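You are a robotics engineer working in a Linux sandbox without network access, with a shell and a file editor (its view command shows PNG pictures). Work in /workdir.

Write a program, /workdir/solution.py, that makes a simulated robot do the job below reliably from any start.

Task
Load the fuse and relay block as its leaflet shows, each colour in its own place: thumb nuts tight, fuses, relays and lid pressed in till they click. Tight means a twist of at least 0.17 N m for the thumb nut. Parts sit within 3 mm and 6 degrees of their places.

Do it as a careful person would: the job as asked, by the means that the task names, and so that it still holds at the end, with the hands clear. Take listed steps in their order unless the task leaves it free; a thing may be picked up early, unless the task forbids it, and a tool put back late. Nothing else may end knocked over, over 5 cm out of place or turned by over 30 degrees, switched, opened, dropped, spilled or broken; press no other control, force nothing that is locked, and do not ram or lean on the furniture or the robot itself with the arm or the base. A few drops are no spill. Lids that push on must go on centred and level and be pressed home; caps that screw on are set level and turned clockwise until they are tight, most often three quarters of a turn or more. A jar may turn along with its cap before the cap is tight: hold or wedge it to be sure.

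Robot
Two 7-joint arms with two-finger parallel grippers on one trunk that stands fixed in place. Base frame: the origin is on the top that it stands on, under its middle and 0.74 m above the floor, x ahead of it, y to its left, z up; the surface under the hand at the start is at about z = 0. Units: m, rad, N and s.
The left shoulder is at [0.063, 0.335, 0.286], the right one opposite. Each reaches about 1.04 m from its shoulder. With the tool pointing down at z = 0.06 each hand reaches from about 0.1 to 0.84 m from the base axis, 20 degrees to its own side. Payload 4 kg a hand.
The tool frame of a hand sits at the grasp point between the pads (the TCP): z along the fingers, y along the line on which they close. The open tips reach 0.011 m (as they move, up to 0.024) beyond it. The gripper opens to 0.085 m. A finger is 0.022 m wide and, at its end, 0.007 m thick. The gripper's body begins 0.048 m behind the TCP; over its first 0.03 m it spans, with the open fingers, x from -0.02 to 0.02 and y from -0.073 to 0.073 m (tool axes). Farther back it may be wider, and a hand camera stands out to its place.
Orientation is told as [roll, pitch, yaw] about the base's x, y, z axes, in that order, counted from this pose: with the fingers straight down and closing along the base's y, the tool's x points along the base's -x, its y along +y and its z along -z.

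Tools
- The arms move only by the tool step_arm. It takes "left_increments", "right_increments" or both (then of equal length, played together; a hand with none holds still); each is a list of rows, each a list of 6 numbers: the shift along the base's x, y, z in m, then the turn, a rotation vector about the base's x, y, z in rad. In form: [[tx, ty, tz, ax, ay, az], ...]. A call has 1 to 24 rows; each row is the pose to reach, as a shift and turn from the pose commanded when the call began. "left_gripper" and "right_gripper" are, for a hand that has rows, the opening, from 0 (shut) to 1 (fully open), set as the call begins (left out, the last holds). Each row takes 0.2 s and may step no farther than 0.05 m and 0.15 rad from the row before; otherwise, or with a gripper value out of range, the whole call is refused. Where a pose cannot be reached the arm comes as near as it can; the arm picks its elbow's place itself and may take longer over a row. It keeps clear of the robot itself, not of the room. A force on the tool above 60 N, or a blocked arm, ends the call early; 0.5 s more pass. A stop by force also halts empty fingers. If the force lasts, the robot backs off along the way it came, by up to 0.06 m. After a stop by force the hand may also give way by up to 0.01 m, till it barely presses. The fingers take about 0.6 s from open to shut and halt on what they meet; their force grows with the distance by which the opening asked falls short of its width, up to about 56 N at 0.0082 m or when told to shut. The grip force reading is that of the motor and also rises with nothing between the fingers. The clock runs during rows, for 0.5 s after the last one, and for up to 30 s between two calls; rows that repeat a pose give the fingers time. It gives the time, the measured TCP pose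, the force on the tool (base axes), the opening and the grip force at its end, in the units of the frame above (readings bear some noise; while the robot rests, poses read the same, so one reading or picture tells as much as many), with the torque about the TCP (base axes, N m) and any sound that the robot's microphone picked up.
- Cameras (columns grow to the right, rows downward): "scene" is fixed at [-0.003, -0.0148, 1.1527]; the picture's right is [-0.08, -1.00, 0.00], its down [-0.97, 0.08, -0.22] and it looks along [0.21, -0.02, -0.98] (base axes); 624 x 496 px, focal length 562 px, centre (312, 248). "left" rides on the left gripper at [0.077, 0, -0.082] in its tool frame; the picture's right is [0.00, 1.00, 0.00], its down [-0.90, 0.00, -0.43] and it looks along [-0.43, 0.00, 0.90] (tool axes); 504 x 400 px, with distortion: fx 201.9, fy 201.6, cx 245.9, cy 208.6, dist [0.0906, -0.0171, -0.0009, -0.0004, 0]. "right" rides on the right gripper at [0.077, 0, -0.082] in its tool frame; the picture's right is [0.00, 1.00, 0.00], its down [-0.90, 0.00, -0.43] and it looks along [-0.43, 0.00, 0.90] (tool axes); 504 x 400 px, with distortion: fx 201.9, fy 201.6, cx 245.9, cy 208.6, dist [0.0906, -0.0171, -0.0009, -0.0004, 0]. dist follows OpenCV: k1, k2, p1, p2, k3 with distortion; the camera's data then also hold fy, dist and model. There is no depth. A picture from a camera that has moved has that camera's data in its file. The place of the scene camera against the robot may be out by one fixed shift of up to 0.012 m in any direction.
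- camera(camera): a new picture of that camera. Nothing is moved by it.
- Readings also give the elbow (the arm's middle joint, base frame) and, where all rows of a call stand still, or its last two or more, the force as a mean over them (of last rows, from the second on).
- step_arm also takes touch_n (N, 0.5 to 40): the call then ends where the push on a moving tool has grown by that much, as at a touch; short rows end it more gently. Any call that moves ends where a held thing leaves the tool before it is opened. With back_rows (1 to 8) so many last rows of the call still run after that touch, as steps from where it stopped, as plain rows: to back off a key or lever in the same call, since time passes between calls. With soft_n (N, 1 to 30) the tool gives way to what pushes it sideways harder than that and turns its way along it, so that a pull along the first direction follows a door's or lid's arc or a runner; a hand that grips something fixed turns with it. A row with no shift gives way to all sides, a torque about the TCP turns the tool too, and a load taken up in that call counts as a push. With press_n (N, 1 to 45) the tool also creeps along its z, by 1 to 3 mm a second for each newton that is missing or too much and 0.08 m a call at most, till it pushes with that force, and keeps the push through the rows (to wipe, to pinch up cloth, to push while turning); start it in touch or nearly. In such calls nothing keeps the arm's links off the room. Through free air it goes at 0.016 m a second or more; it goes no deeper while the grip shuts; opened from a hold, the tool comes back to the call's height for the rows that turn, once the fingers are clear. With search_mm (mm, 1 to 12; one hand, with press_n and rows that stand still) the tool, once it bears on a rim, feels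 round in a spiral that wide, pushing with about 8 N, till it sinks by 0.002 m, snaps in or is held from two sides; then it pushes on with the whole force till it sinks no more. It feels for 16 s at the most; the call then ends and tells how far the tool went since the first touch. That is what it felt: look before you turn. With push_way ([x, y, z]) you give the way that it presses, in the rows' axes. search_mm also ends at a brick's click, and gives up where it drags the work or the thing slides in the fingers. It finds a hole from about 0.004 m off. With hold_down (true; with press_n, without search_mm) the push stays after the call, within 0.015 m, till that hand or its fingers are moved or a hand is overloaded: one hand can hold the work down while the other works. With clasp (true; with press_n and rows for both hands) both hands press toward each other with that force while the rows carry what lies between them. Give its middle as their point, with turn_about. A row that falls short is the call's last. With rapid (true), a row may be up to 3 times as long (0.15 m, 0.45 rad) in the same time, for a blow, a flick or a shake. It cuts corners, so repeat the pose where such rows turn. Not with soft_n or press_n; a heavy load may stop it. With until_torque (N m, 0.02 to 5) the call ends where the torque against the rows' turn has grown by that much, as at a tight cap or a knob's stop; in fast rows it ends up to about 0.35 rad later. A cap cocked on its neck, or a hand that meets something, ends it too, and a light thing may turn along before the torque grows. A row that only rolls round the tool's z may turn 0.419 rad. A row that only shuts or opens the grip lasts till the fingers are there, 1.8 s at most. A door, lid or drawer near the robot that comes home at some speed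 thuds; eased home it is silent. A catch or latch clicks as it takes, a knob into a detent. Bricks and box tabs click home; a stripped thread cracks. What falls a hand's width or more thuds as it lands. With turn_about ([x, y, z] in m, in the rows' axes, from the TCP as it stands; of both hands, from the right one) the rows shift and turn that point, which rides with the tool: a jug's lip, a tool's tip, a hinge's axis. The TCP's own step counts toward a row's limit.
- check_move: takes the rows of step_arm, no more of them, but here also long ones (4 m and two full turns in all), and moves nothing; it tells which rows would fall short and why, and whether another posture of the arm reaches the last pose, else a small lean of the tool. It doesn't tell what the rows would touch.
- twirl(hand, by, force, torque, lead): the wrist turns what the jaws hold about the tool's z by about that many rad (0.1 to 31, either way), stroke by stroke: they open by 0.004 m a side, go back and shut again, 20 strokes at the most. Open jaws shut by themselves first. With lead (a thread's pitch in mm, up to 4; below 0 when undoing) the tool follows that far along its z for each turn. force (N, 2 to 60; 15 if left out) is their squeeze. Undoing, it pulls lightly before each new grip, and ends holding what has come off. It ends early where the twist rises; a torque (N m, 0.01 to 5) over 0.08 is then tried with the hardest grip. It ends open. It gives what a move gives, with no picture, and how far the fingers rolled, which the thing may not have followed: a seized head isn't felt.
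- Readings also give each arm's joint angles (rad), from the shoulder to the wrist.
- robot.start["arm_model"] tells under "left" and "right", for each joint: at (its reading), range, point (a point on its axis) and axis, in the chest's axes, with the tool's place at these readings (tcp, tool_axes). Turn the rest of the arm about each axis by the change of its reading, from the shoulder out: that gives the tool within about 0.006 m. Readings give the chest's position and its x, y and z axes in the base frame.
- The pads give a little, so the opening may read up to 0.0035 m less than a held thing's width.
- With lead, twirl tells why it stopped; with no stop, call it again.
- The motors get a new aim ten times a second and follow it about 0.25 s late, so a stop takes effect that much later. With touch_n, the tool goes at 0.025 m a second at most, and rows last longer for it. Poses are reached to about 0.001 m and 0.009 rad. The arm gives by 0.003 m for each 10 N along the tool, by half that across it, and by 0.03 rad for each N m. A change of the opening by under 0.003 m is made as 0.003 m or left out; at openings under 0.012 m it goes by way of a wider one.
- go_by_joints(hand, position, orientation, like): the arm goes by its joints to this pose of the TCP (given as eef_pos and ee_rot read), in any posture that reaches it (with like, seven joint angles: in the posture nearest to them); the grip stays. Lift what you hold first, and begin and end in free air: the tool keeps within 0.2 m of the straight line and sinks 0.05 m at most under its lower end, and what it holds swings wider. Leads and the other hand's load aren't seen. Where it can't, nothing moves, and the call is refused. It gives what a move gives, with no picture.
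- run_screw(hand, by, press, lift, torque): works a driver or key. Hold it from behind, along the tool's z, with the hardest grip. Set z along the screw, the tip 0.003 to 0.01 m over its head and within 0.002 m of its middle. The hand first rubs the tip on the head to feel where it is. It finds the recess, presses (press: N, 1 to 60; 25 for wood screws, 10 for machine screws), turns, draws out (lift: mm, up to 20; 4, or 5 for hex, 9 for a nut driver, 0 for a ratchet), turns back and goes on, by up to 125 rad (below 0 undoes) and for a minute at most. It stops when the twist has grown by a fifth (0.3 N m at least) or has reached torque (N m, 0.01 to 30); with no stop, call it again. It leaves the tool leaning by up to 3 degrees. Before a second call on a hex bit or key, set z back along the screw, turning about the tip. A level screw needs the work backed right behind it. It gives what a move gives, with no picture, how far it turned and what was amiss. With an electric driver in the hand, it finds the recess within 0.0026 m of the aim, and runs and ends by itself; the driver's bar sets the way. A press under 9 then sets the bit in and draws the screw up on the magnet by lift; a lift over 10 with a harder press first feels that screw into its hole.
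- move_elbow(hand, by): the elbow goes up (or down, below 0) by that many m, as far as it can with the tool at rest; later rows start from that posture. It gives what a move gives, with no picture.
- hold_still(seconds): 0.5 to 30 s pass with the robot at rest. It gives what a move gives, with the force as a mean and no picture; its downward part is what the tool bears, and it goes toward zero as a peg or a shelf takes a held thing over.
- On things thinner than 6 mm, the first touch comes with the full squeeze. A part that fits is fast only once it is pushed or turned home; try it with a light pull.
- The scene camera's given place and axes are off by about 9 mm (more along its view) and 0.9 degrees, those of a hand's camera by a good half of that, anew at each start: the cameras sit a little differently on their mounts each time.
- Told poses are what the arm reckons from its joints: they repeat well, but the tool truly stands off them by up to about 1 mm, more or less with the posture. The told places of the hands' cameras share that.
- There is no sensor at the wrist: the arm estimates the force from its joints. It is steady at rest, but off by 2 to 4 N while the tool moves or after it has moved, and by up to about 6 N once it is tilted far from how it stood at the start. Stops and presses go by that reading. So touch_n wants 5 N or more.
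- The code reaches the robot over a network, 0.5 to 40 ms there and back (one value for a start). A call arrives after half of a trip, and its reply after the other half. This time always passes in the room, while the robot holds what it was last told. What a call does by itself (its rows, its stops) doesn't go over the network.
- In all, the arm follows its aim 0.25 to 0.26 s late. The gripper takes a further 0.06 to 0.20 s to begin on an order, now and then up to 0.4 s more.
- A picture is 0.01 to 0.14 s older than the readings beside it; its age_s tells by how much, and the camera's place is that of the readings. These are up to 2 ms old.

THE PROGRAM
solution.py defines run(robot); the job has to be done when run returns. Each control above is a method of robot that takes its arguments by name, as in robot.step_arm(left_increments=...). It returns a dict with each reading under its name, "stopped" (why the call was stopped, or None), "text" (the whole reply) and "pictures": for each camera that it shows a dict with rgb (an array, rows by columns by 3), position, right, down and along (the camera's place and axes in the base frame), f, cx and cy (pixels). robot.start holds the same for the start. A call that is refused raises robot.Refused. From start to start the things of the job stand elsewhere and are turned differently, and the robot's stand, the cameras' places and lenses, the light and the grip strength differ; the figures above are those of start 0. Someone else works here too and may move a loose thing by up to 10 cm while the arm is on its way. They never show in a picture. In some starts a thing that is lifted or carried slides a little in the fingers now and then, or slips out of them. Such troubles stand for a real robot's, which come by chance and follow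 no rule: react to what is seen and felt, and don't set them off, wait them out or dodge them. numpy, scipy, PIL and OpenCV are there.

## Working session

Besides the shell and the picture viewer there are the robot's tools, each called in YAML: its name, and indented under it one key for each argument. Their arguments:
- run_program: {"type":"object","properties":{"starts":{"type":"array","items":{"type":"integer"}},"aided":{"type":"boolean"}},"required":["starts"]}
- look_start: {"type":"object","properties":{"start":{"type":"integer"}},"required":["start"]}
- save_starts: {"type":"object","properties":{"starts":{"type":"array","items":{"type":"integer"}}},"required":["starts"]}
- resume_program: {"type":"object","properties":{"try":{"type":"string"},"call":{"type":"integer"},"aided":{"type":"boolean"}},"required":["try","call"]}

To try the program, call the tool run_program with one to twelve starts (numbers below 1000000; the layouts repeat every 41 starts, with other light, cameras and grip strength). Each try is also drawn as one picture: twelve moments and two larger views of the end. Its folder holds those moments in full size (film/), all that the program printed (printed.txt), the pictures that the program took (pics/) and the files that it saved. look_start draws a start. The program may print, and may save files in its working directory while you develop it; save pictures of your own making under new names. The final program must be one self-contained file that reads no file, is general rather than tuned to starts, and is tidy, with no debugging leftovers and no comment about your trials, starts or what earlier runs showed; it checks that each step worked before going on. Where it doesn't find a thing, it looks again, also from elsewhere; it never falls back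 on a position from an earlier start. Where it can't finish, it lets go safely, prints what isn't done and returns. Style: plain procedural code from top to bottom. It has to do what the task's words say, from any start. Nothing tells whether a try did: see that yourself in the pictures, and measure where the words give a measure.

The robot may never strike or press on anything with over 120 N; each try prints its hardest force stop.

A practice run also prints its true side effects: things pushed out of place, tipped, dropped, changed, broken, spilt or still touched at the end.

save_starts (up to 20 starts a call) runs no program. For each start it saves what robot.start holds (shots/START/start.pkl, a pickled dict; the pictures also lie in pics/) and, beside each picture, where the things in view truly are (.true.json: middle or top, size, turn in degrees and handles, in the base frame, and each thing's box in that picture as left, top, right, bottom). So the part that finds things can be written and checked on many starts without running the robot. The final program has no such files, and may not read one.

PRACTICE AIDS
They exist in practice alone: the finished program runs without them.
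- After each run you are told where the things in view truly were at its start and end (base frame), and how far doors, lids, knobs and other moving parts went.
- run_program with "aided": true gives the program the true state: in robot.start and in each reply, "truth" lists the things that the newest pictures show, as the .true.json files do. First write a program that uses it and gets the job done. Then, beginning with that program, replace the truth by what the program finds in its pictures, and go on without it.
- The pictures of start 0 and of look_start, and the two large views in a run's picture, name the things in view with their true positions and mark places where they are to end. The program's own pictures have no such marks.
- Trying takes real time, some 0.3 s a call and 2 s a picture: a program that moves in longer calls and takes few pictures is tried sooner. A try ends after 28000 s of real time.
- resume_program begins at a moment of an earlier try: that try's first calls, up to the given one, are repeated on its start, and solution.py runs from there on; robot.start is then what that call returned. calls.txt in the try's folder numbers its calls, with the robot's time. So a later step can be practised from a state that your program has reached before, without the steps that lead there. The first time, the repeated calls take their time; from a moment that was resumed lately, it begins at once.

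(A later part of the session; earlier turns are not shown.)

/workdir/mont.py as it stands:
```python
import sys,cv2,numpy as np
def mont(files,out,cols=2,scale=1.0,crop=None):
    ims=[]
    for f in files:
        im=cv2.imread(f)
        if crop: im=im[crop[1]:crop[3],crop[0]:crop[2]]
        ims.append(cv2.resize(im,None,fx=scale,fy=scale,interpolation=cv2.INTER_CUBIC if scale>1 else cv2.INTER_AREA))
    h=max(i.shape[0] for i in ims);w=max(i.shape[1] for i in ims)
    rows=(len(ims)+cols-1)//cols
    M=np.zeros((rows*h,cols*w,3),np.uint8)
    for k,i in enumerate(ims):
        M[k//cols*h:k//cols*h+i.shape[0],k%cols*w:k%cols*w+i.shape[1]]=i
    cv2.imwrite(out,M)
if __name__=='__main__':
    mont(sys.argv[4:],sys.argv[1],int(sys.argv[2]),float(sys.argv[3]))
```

View /workdir/v/a.png

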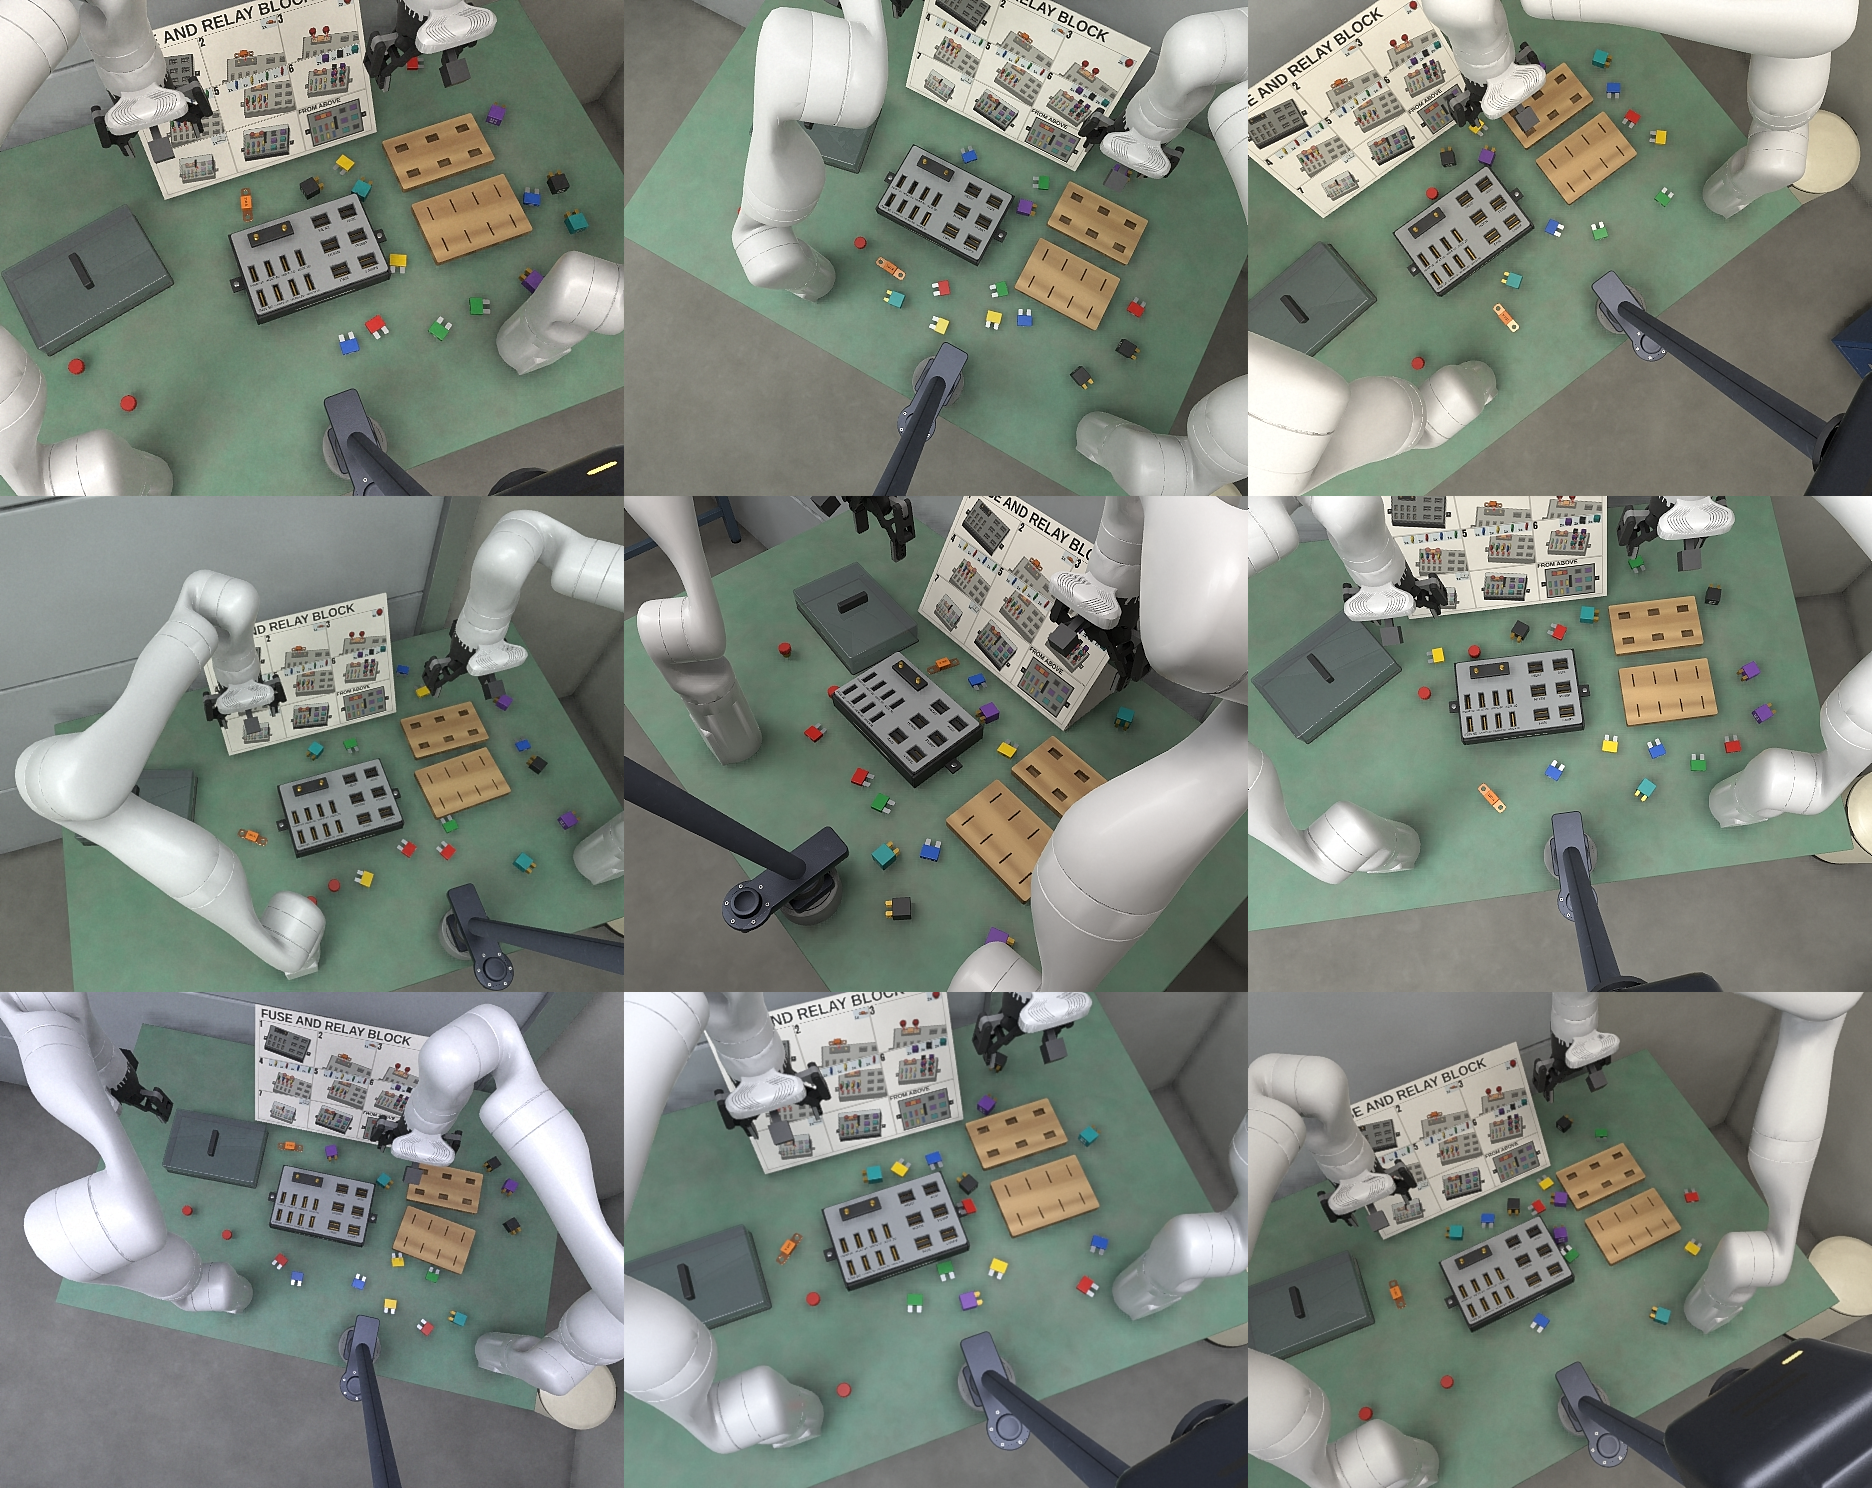

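View /workdir/v/b.png

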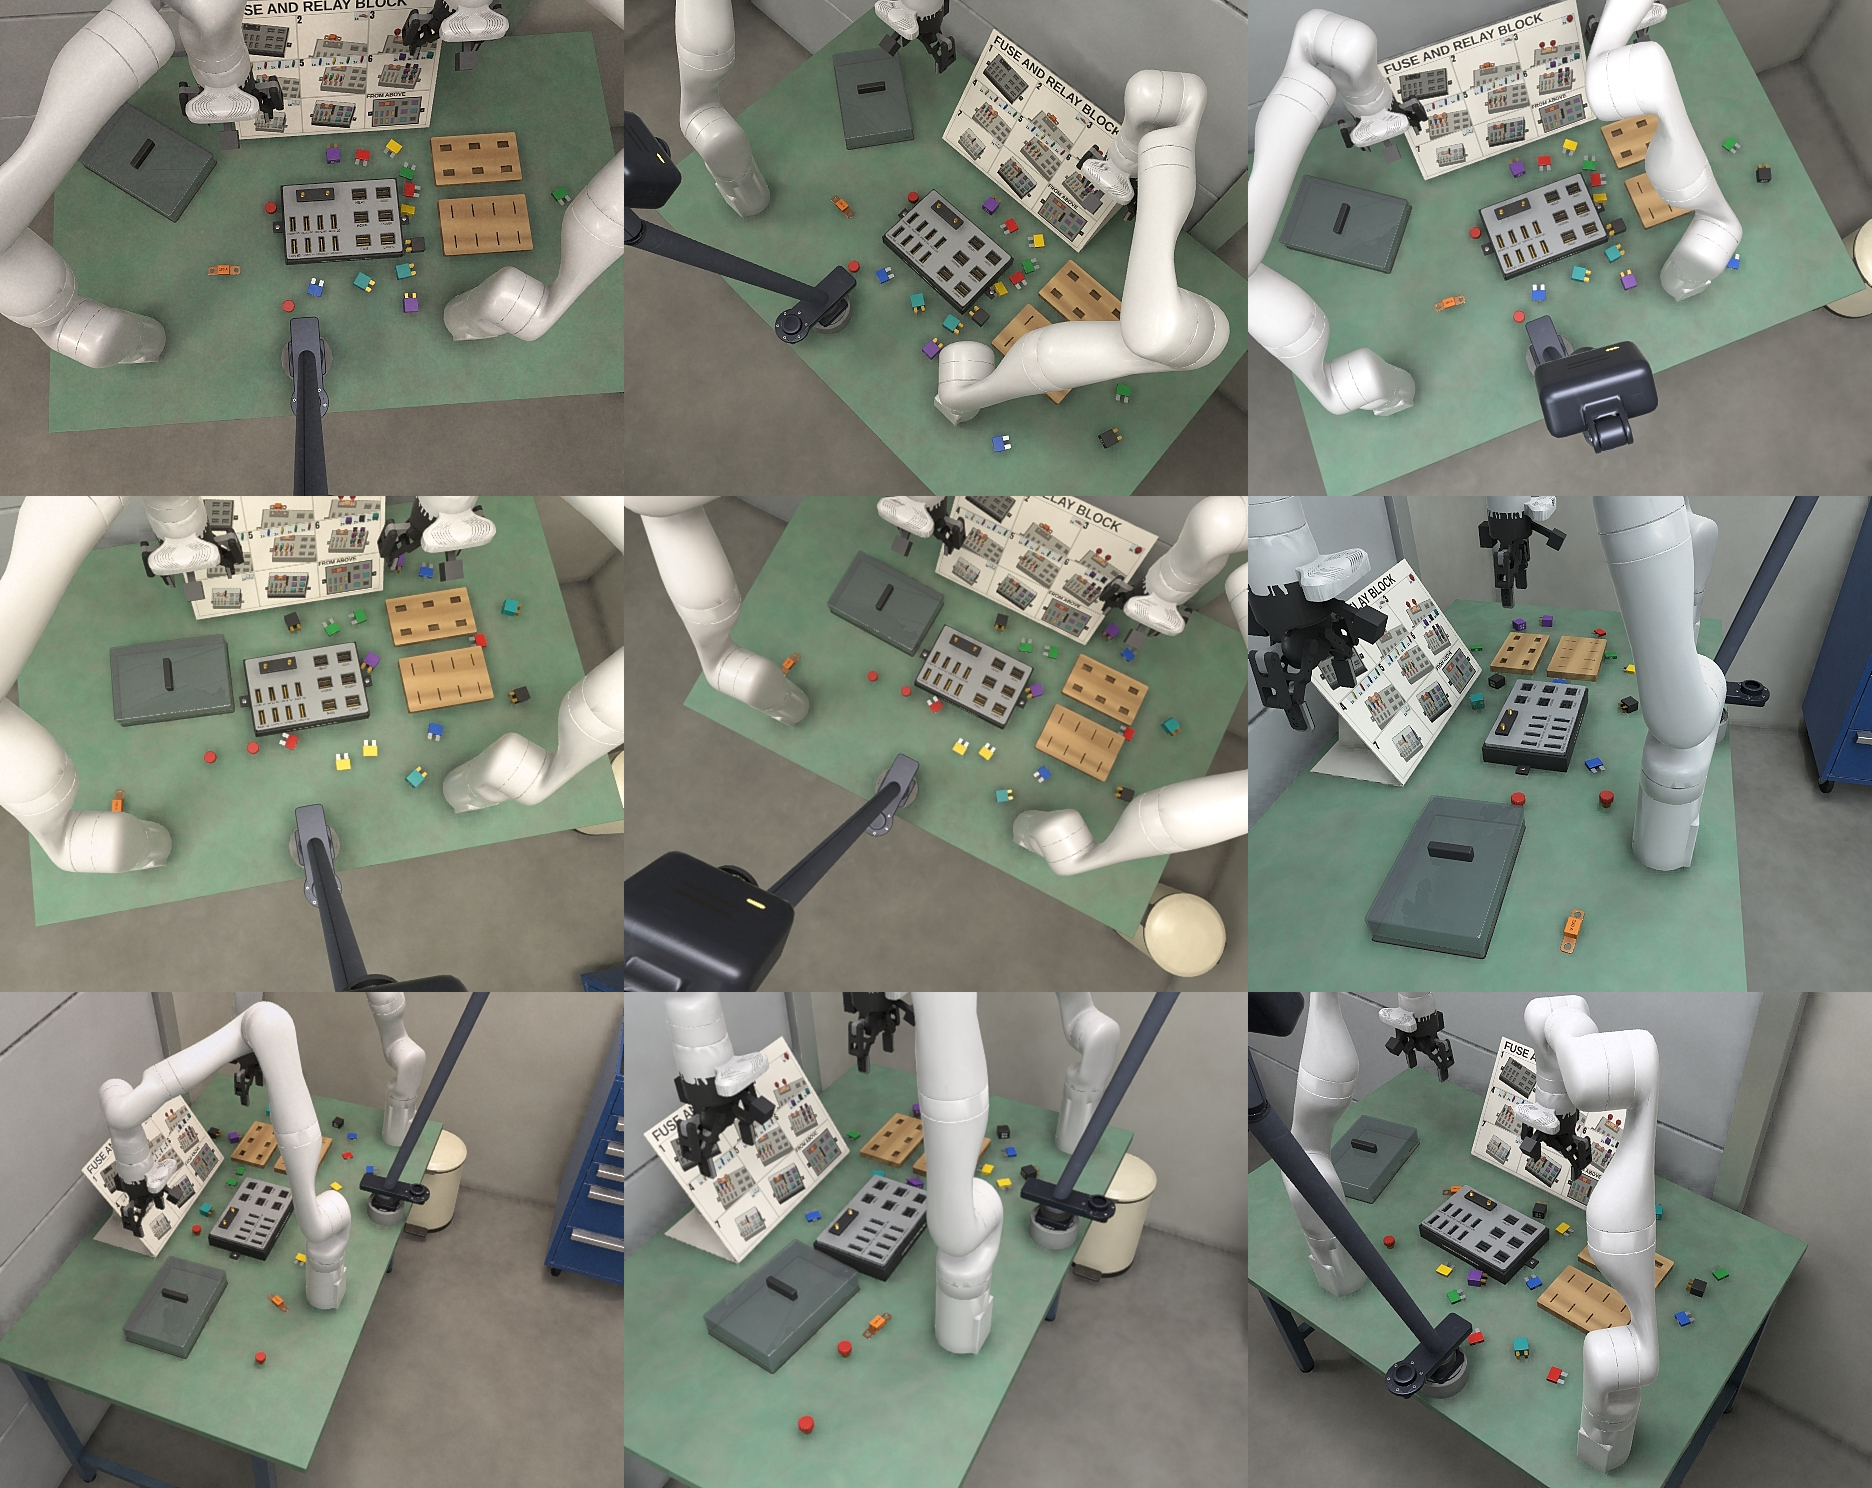

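```bash
cd /workdir; cat > solution.py <<'E'
import numpy as np, cv2, os, pickle
from scipy.spatial.transform import Rotation as Rot
R0=np.diag([-1.,1.,-1.])
def Rof(rpy): return Rot.from_euler('xyz',rpy).as_matrix()@R0
S={}
def upd(r):
    S.update({k:v for k,v in r.items()})
    return r
def pose(h): return np.array(S[h+'_eef_pos']),Rof(S[h+'_ee_rot'])
def move(robot,h,p,R,g=None,**kw):
    for it in range(6):
        p0,Rc=pose(h)
        d=np.array(p)-p0; rv=Rot.from_matrix(R@Rc.T).as_rotvec()
        n=int(max(1,np.ceil(max(np.linalg.norm(d)/0.045,np.linalg.norm(rv)/0.14))))
        rows=[list(np.r_[d,rv]*(i+1)/n) for i in range(min(n,24))]
        a={h+'_increments':rows}
        if g is not None: a[h+'_gripper']=g
        r=upd(robot.step_arm(**a,**kw))
        if n<=24: break
    print(h,np.round(p,3),'->',S[h+'_eef_pos'],S[h+'_ee_rot'],r['stopped'],list(r.get('pictures',{})))
    return r
CP=np.array([0.077,0,-0.082])
def campose(c,rpy):
    R=Rof(rpy); return np.array(c)-R@CP,R
def run(robot):
    upd(robot.start)
    print(os.getcwd(),os.listdir('.'),[a for a in dir(robot) if a[0]!='_'])
    print(robot.start.keys())
    r=move(robot,'left',[0.35,0.35,0.35],Rof([0,0,0]))
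    print(r['text']); print(r.keys())
    def shot(c,rpy):
        move(robot,'right',*campose(c,rpy))
        r=robot.camera(camera='right'); 
        return r
    r=shot([0.28,-0.08,0.35],[0,0.44,0]); print(r['text'],r.keys())
    shot([0.28,-0.08,0.22],[0,0.44,0])
    shot([0.33,-0.05,0.32],[0,-0.3,0])
    shot([0.36,-0.14,0.22],[0,-0.2,0])
    shot([0.39,-0.16,0.17],[0,-0.1,0])
    shot([0.36,-0.02,0.22],[0,-0.2,0])
    shot([0.36,0.05,0.22],[0,-0.2,0])
    shot([0.40,-0.02,0.32],[0,-0.3,0])
    shot([0.22,-0.02,0.18],[0,0,0])
    shot([0.15,-0.18,0.14],[0,0.2,0])
    shot([0.3,-0.35,0.18],[0,0.2,0])
    robot.camera(camera='scene')
E
```

```text
(no output)
```

run_program:
  starts: [0]
  aided: true

```text
start 0: the program ran to its end; ended at 22 s after 24 calls; force stops 0; side effects: none; picture: runs/005_start0/film.png
truly, at the start (base frame, m): main fuse middle [0.191, 0.16, 0.007], turned -92.0 degrees; maxi fuse middle [0.336, -0.247, 0.005], turned -104.0 degrees; maxi fuse middle [0.381, -0.243, 0.005], turned -26.0 degrees; maxi fuse middle [0.287, -0.231, 0.012], turned -17.0 degrees; maxi fuse middle [0.142, -0.028, 0.005], turned 160.0 degrees; maxi fuse middle [0.301, -0.565, 0.005], turned -152.0 degrees; maxi fuse middle [0.417, -0.147, 0.005], turned 164.0 degrees; maxi fuse middle [0.432, -0.214, 0.005], turned 139.0 degrees; plug-in relay middle [0.162, -0.214, 0.011], turned -172.0 degrees; plug-in relay middle [0.215, -0.24, 0.011], turned 1.0 degrees; plug-in relay middle [0.429, -0.084, 0.011], turned -87.0 degrees; plug-in relay middle [0.144, -0.127, 0.011], turned 146.0 degrees; plug-in relay middle [0.096, -0.218, 0.011], turned -91.0 degrees; thumb nut middle [0.105, 0.031, 0.013], turned 160.0 degrees; thumb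 nut middle [0.314, 0.055, 0.013], turned -111.0 degrees; fuse block lid middle [0.435, 0.311, 0.036], turned -126.0 degrees
truly, at the end (base frame, m): main fuse middle [0.191, 0.16, 0.007], turned -92.0 degrees; maxi fuse middle [0.336, -0.247, 0.005], turned -104.0 degrees; maxi fuse middle [0.381, -0.243, 0.005], turned -26.0 degrees; maxi fuse middle [0.287, -0.231, 0.012], turned -17.0 degrees; maxi fuse middle [0.142, -0.028, 0.005], turned 160.0 degrees; maxi fuse middle [0.301, -0.565, 0.005], turned -152.0 degrees; maxi fuse middle [0.417, -0.147, 0.005], turned 164.0 degrees; maxi fuse middle [0.432, -0.214, 0.005], turned 139.0 degrees; plug-in relay middle [0.162, -0.214, 0.011], turned -172.0 degrees; plug-in relay middle [0.215, -0.24, 0.011], turned 1.0 degrees; plug-in relay middle [0.429, -0.084, 0.011], turned -87.0 degrees; plug-in relay middle [0.144, -0.127, 0.011], turned 146.0 degrees; plug-in relay middle [0.096, -0.218, 0.011], turned -91.0 degrees; thumb nut middle [0.105, 0.031, 0.013], turned 160.0 degrees; thumb nut middle [0.314, 0.055, 0.013], turned -111.0 degrees; fuse block lid middle [0.435, 0.311, 0.036], turned -126.0 degrees
_torque', 'right_gripper_width', 'right_finger_force', 'right_joint angles', 'right_elbow', 'chest position', 'chest axes', 'truth', 'pictures', 'arm_model'])
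left [0.35 0.35 0.35] -> [0.35, 0.3501, 0.3505] [0.0, 0.0, 0.0] None []
time: 3.3
left_eef_pos: [0.35, 0.3501, 0.3505]
left_ee_rot: [0.0, 0.0, 0.0]
left_contact_force: [-1.8, -0.3, 1.4]
left_wrist_torque: [-0.02, -0.16, 0.01]
left_gripper_width: 0.0851
left_finger_force: 0.0
left_joint angles: [1.07, -0.148, 1.007, 1.791, 0.126, 1.431, 3.056]
left_elbow: [0.0399, 0.384, 0.703]
right_eef_pos: [0.4784, -0.2588, 0.3213]
right_ee_rot: [0.001, 0.0, -0.002]
right_contact_force: [0.0, 0.2, 0.1]
right_wrist_torque: [-0.01, 0.02, 0.03]
right_gripper_width: 0.0851
right_finger_force: 0.2
right_joint angles: [-0.602, 0.599, -1.346, 1.454, 0.581, 1.541, 2.424]
right_elbow: [0.2451, -0.47, 0.637]
left joints allow a turn about the tool's z of: [1.047, -6.109]
chest position: [0.0, -0.0, 0.2859]
chest axes: [[1.0, 0.0, 0.0], [0.0, 1.0, 0.0], [0.0, 0.0, 1.0]]
dict_keys(['stopped', 'text', 'time', 'left_eef_pos', 'left_ee_rot', 'left_contact_force', 'left_wrist_torque', 'left_gripper_width', 'left_finger_force', 'left_joint angles', 'left_elbow', 'right_eef_pos', 'right_ee_rot', 'right_contact_force', 'right_wrist_torque', 'right_gripper_width', 'right_finger_force', 'right_joint angles', 'right_elbow', "left joints allow a turn about the tool's z of", 'chest position', 'chest axes', 'truth', 'pictures'])
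right [ 0.315 -0.08   0.243] -> [0.3139, -0.08, 0.2433] [-0.003, 0.441, -0.002] None []
taken dict_keys(['stopped', 'text', 'taken', 'truth', 'pictures'])
right [ 0.315 -0.08   0.113] -> [0.3152, -0.0804, 0.1131] [0.0, 0.44, 0.002] None []
right [ 0.428 -0.05   0.264] -> [0.4283, -0.0498, 0.2644] [0.003, -0.297, 0.002] None []
right [ 0.452 -0.14   0.155] -> [0.4512, -0.1404, 0.1538] [0.0, -0.203, 0.002] None []
right [ 0.475 -0.16   0.096] -> [0.4751, -0.1593, 0.0969] [-0.004, -0.099, -0.004] None []
right [ 0.452 -0.02   0.155] -> [0.4524, -0.0208, 0.154] [0.004, -0.201, 0.001] None []
right [0.452 0.05  0.155] -> [0.4515, 0.0502, 0.1548] [0.0, -0.199, 0.002] None []
right [ 0.498 -0.02   0.264] -> [0.4978, -0.02, 0.2651] [0.002, -0.302, -0.003] None []
right [ 0.297 -0.02   0.098] -> [0.2977, -0.0191, 0.0989] [0.0, 0.003, -0.002] None []
right [ 0.209 -0.18   0.044] -> [0.2185, -0.1696, 0.0534] [0.03, 0.173, -0.002] None []
right [ 0.359 -0.35   0.084] -> [0.3492, -0.3616, 0.0746] [-0.028, 0.225, 0.005] None []
```

```bash
cd /workdir; ls -R runs/005_start0; head -c 1500 runs/005_start0/printed.txt; cat runs/005_start0/calls.txt
```

```text
runs/005_start0:
calls.txt
film
film.png
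pics
printed.txt
solution.py

runs/005_start0/film:
00_0s.png
01_5s.png
02_5s.png
03_11s.png
04_11s.png
05_16s.png
06_16s.png
07_22s.png
08_22s.png
09_22s.png
10_22s.png
11_22s.png

runs/005_start0/pics:
000_left.json
000_left.png
000_right.json
000_right.png
000_scene.json
000_scene.png
004_right.json
004_right.png
006_right.json
006_right.png
008_right.json
008_right.png
010_right.json
010_right.png
013_right.json
013_right.png
015_right.json
015_right.png
017_right.json
017_right.png
020_right.json
020_right.png
022_right.json
022_right.png
024_right.json
024_right.png
027_right.json
027_right.png
028_scene.json
028_scene.png
/workdir/runs/005_start0 ['.link', 'solution.py', 'printed.txt', 'pics'] ['Refused', 'start']
dict_keys(['stopped', 'text', 'time', 'left_eef_pos', 'left_ee_rot', 'left_contact_force', 'left_wrist_torque', 'left_gripper_width', 'left_finger_force', 'left_joint angles', 'left_elbow', 'right_eef_pos', 'right_ee_rot', 'right_contact_force', 'right_wrist_torque', 'right_gripper_width', 'right_finger_force', 'right_joint angles', 'right_elbow', 'chest position', 'chest axes', 'truth', 'pictures', 'arm_model'])
left [0.35 0.35 0.35] -> [0.35, 0.3501, 0.3505] [0.0, 0.0, 0.0] None []
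time: 3.3
left_eef_pos: [0.35, 0.3501, 0.3505]
left_ee_rot: [0.0, 0.0, 0.0]
left_contact_force: [-1.8, -0.3, 1.4]
left_wrist_torque: [-0.02, -0.16, 0.01]
left_gripper_width: 0.0851
left_finger_force: 0.0
left_joint angles: [1.07, -0.148, 1.007, 1.791, 0.126, 1.431, 3.056]
left_elbow: [0.0399, 0.384, 0.703]
right_eef_pos: [0.4784, -0.2588, 0.3213]
right_ee_rot: [0.001, 0.0, -0.002]
right_contact_force: [0.0, 0.2, 0.1]
right_wrist_torque: [-0.01, 0.02, 0.03]
right_gripper_width: 0.0851
right_finger_force: 0.2
right_joint angles: [-0.602, 0.599, -1.346, 1.454, 0.581, 1.541, 2.424]
right_elbow: [0.2451, -0.47, 0.637]
left joints allow a turn about the tool's z of: [1.047, -6.109]
chest position: [0.0, -0.0, 0.2859]
chest axes: [[1.0, 0.0, 0.0], [0.0, 1.0, 0.0], [0.0, 0.0, 1.0]]
dict_keys(['stopped', 'text', 'time', 'left_eef_pos', 'left_ee_rot', 'left_contact_force', 'left_wrist_torque', 'left_gripper_width'1 3.3 s step_arm
2 5.2 s step_arm
3 5.2 s camera
4 6.5 s step_arm
5 6.5 s camera
6 8.4 s step_arm
7 8.4 s camera
8 9.7 s step_arm
9 9.7 s camera
10 10.8 s step_arm
11 10.8 s camera
12 12.9 s step_arm
13 12.9 s camera
14 13.9 s step_arm
15 13.9 s camera
16 16.0 s step_arm
17 16.0 s camera
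18 18.5 s step_arm
19 18.5 s camera
20 20.1 s step_arm
21 20.1 s camera
22 21.8 s step_arm
23 21.8 s camera
24 21.8 s camera
```

View /workdir/runs/005_start0/film.png

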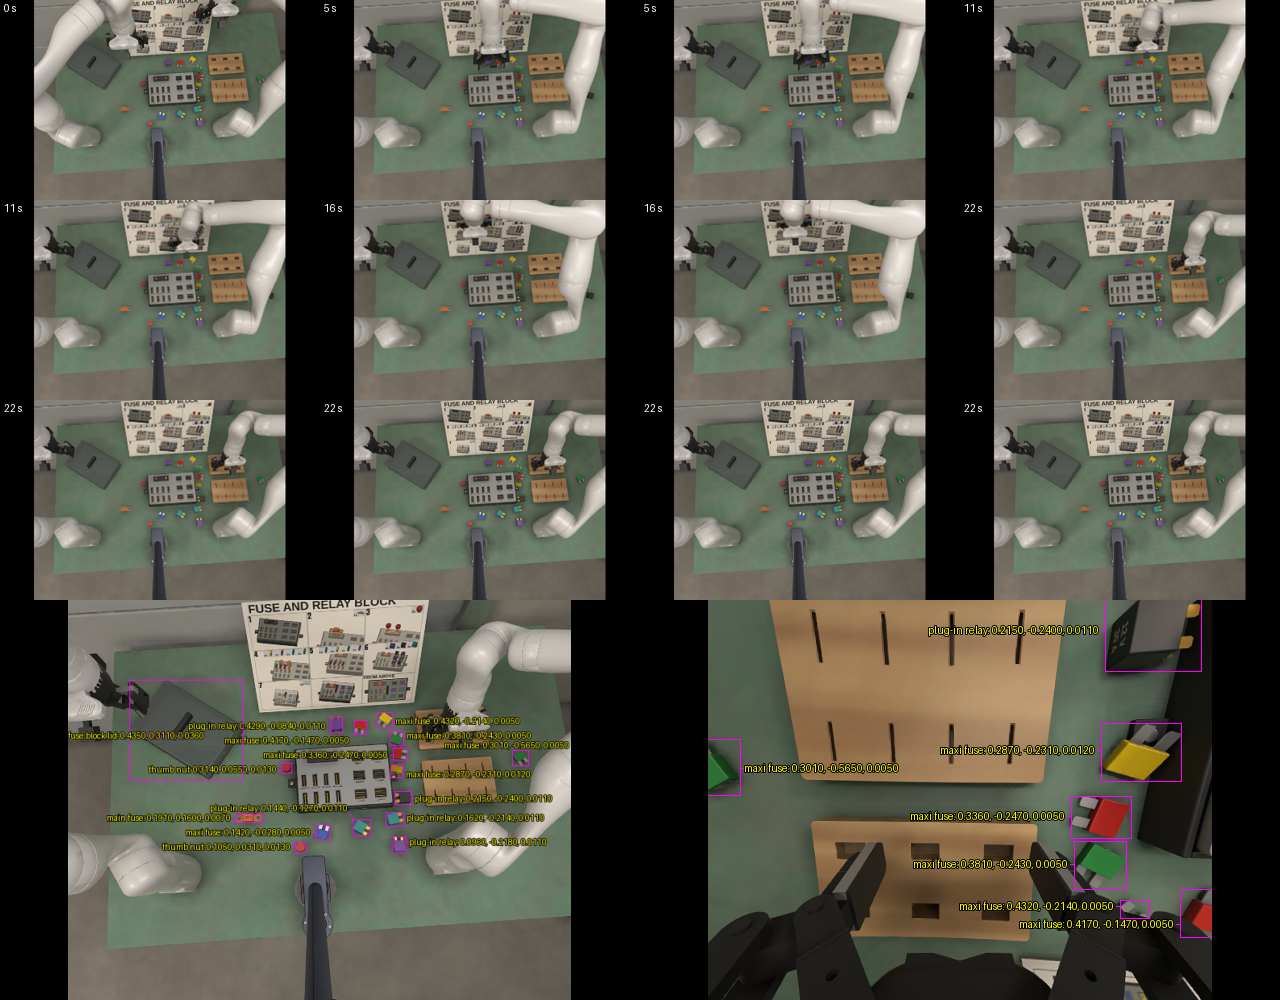

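```bash
cd /workdir; cat >> mont.py <<'E'
E
cat > m2.py <<'E'
import sys,cv2,numpy as np
# usage: m2.py out cols scale rot files...
out,cols,scale,rot=sys.argv[1],int(sys.argv[2]),float(sys.argv[3]),int(sys.argv[4])
ims=[]
for f in sys.argv[5:]:
    im=cv2.imread(f)
    if rot: im=np.ascontiguousarray(im[::-1,::-1])
    im=cv2.resize(im,None,fx=scale,fy=scale,interpolation=cv2.INTER_CUBIC if scale>1 else cv2.INTER_AREA)
    cv2.putText(im,f.split('/')[-1][:-4],(3,14),cv2.FONT_HERSHEY_SIMPLEX,0.5,(0,255,255),1)
    ims.append(im)
h=max(i.shape[0] for i in ims);w=max(i.shape[1] for i in ims)
rows=(len(ims)+cols-1)//cols
M=np.zeros((rows*h,cols*w,3),np.uint8)
for k,i in enumerate(ims): M[k//cols*h:k//cols*h+i.shape[0],k%cols*w:k%cols*w+i.shape[1]]=i
cv2.imwrite(out,M)
E
P=runs/005_start0/pics; python3 m2.py v/a.png 2 1.9 1 $P/008_right.png $P/010_right.png $P/013_right.png $P/015_right.png;  python3 m2.py v/b.png 2 1.9 1 $P/006_right.png $P/022_right.png $P/024_right.png $P/017_right.png
```

```text
(no output)
```

View /workdir/v/a.png

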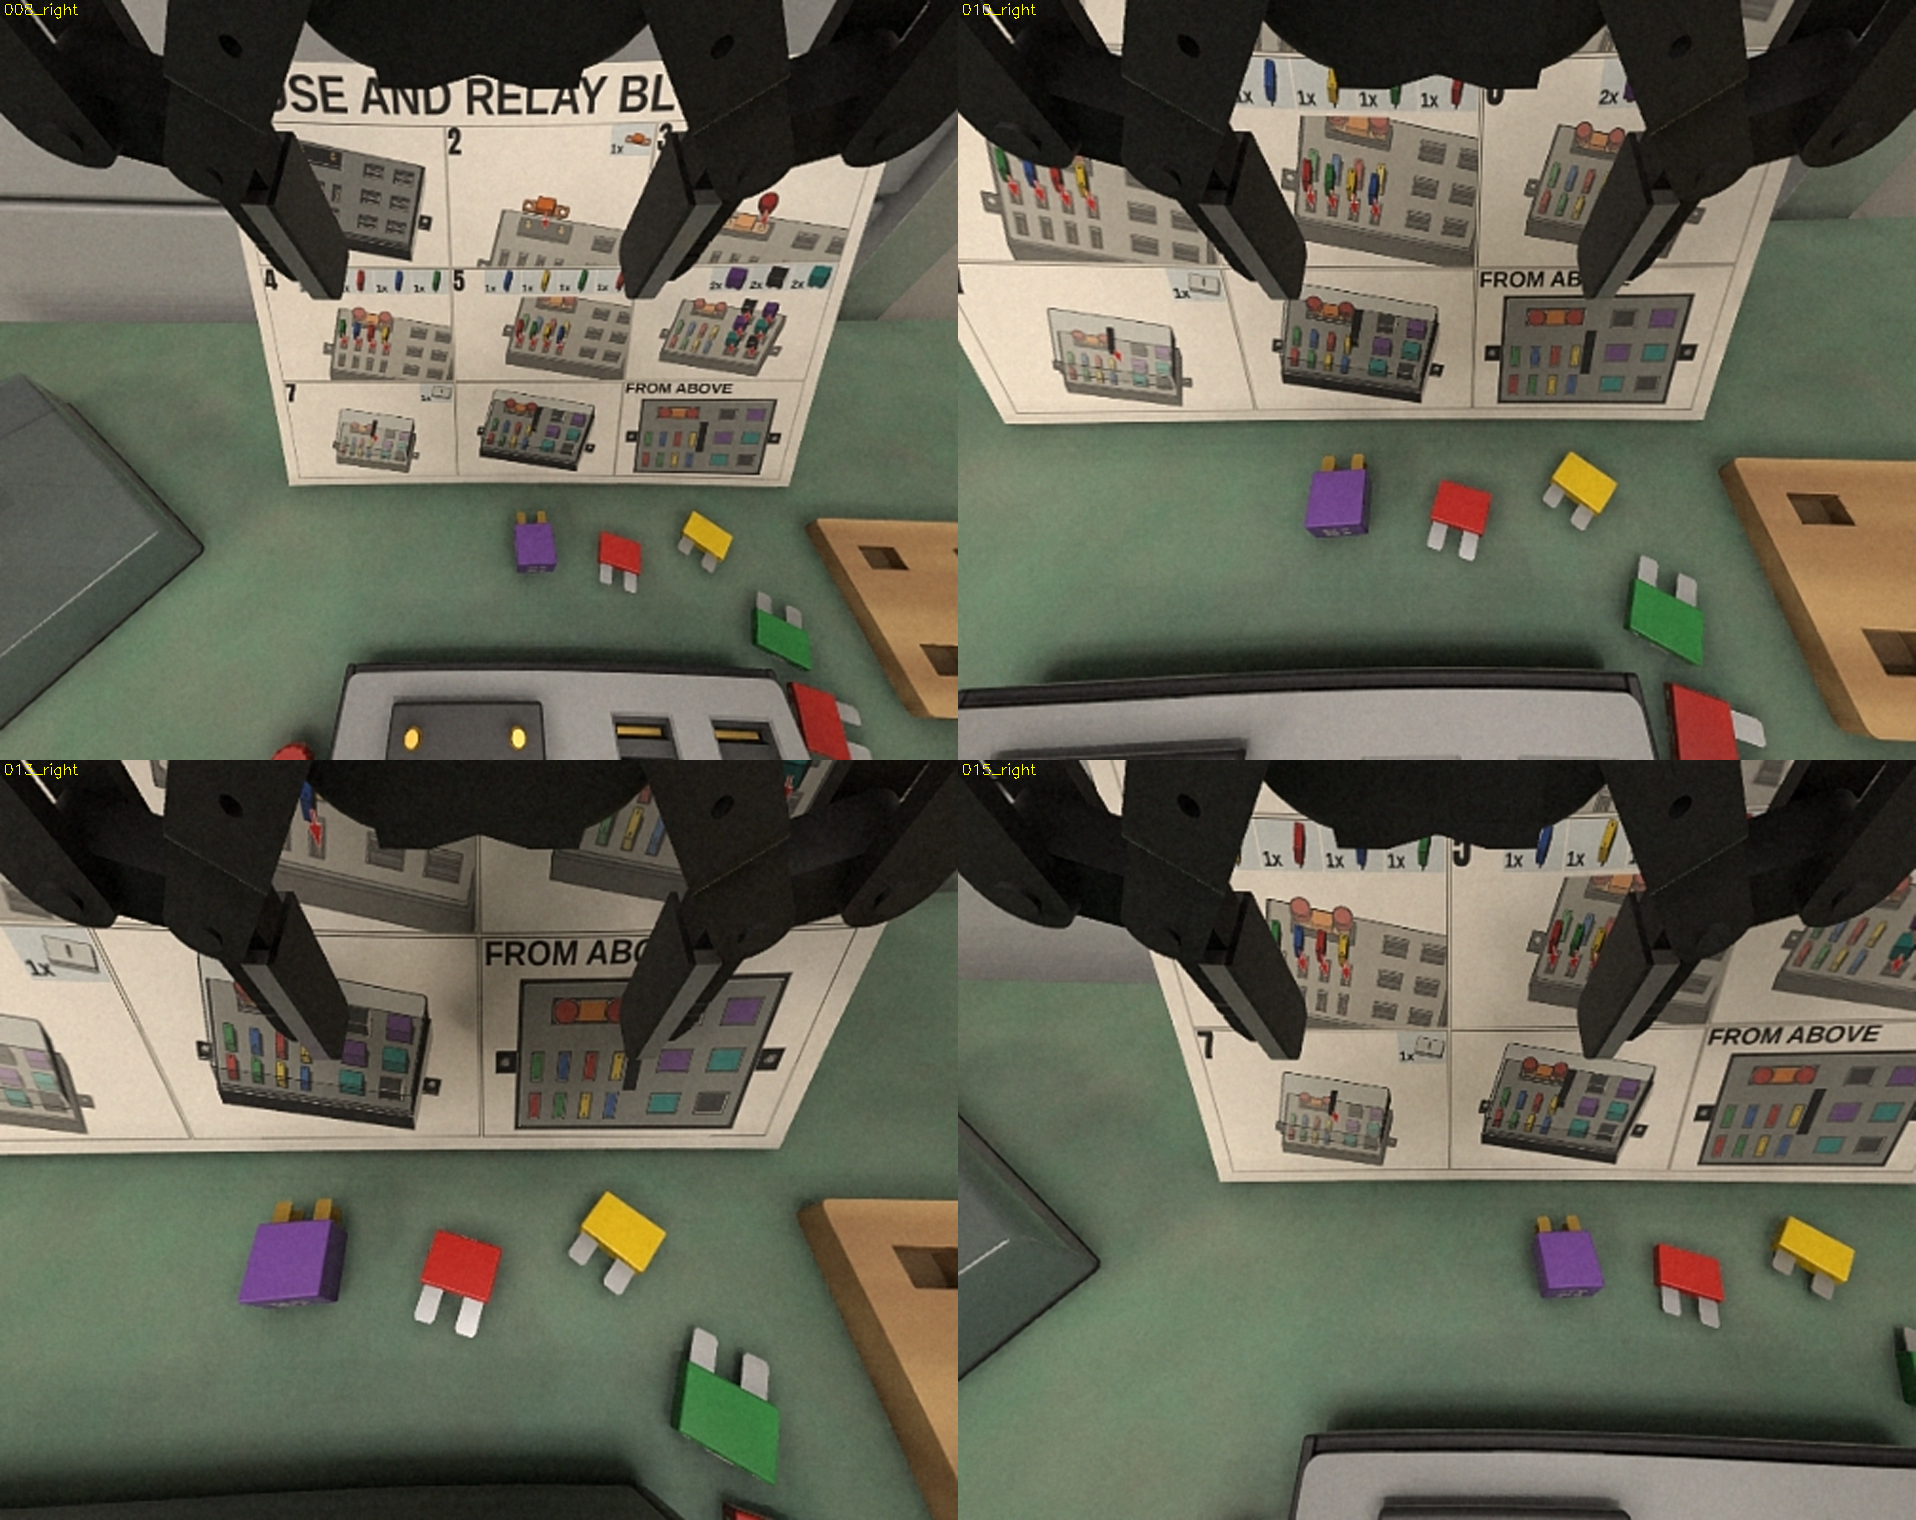

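View /workdir/v/b.png

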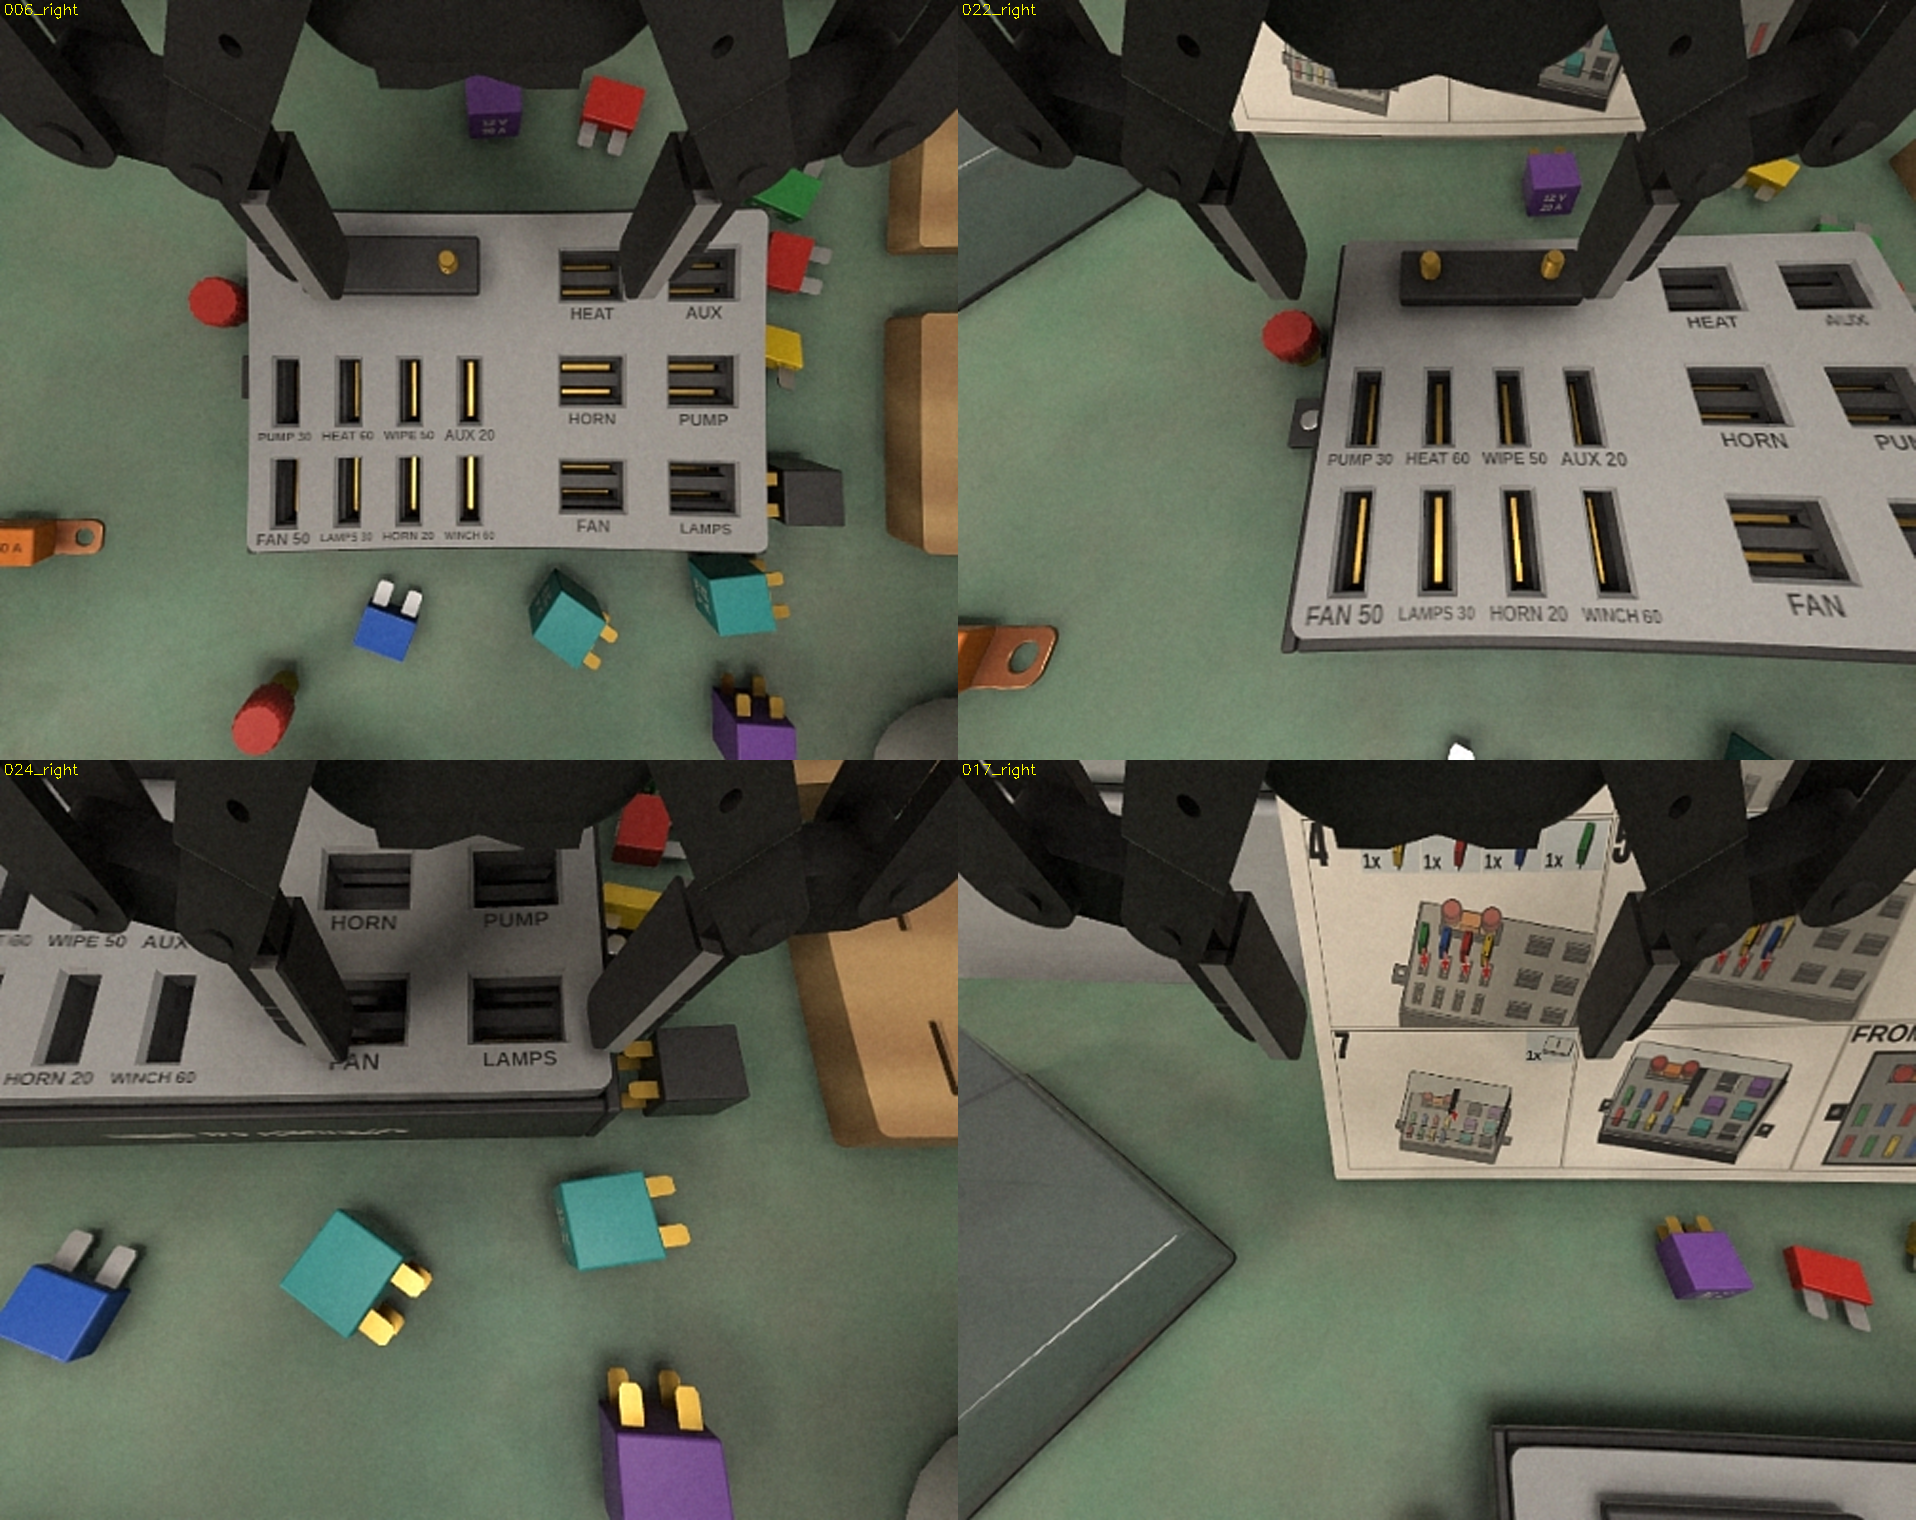

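```bash
cd /workdir; cat > t1.py <<'E'
import pickle,numpy as np,cv2,json
ims=[]
def proj(p,P):
    d=P-p['position']; z=d@p['along']; x=d@p['right']/z; y=d@p['down']/z
    return p['f']*x+p['cx'],p['f']*y+p['cy']
for s in [0,1,2,5,6,8,9,10,12,14,17,18,19,21,23,24,25,29,32,33,35,36,37,38]:
    d=pickle.load(open(f'shots/{s}/start.pkl','rb')); p=d['pictures']['scene']
    g=cv2.cvtColor(p['rgb'],cv2.COLOR_RGB2GRAY)
    X,Y=np.meshgrid(np.arange(0.72,0.38,-0.001),np.arange(0.15,-0.35,-0.001),indexing='ij')
    u,v=proj(p,np.stack([X,Y,X*0+0.03],-1))
    im=cv2.remap(p['rgb'][...,::-1],u.astype('f'),v.astype('f'),cv2.INTER_CUBIC)
    cv2.putText(im,str(s),(3,14),0,0.5,(0,255,255),1); ims.append(im)
cv2.imwrite('v/a.png',np.vstack([np.hstack(ims[i:i+4]) for i in range(0,24,4)]))
E
python3 t1.py; python3 -c "import matplotlib; print(matplotlib.__version__)"; which gcc g++ cc; pip list 2>/dev/null
```

```text
Traceback (most recent call last):
  File "<string>", line 1, in <module>
    import matplotlib; print(matplotlib.__version__)
    ^^^^^^^^^^^^^^^^^
ModuleNotFoundError: No module named 'matplotlib'
which: no gcc in (/usr/local/sbin:/usr/local/bin:/usr/sbin:/usr/bin:/sbin:/bin)
which: no g++ in (/usr/local/sbin:/usr/local/bin:/usr/sbin:/usr/bin:/sbin:/bin)
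which: no cc in (/usr/local/sbin:/usr/local/bin:/usr/sbin:/usr/bin:/sbin:/bin)
```

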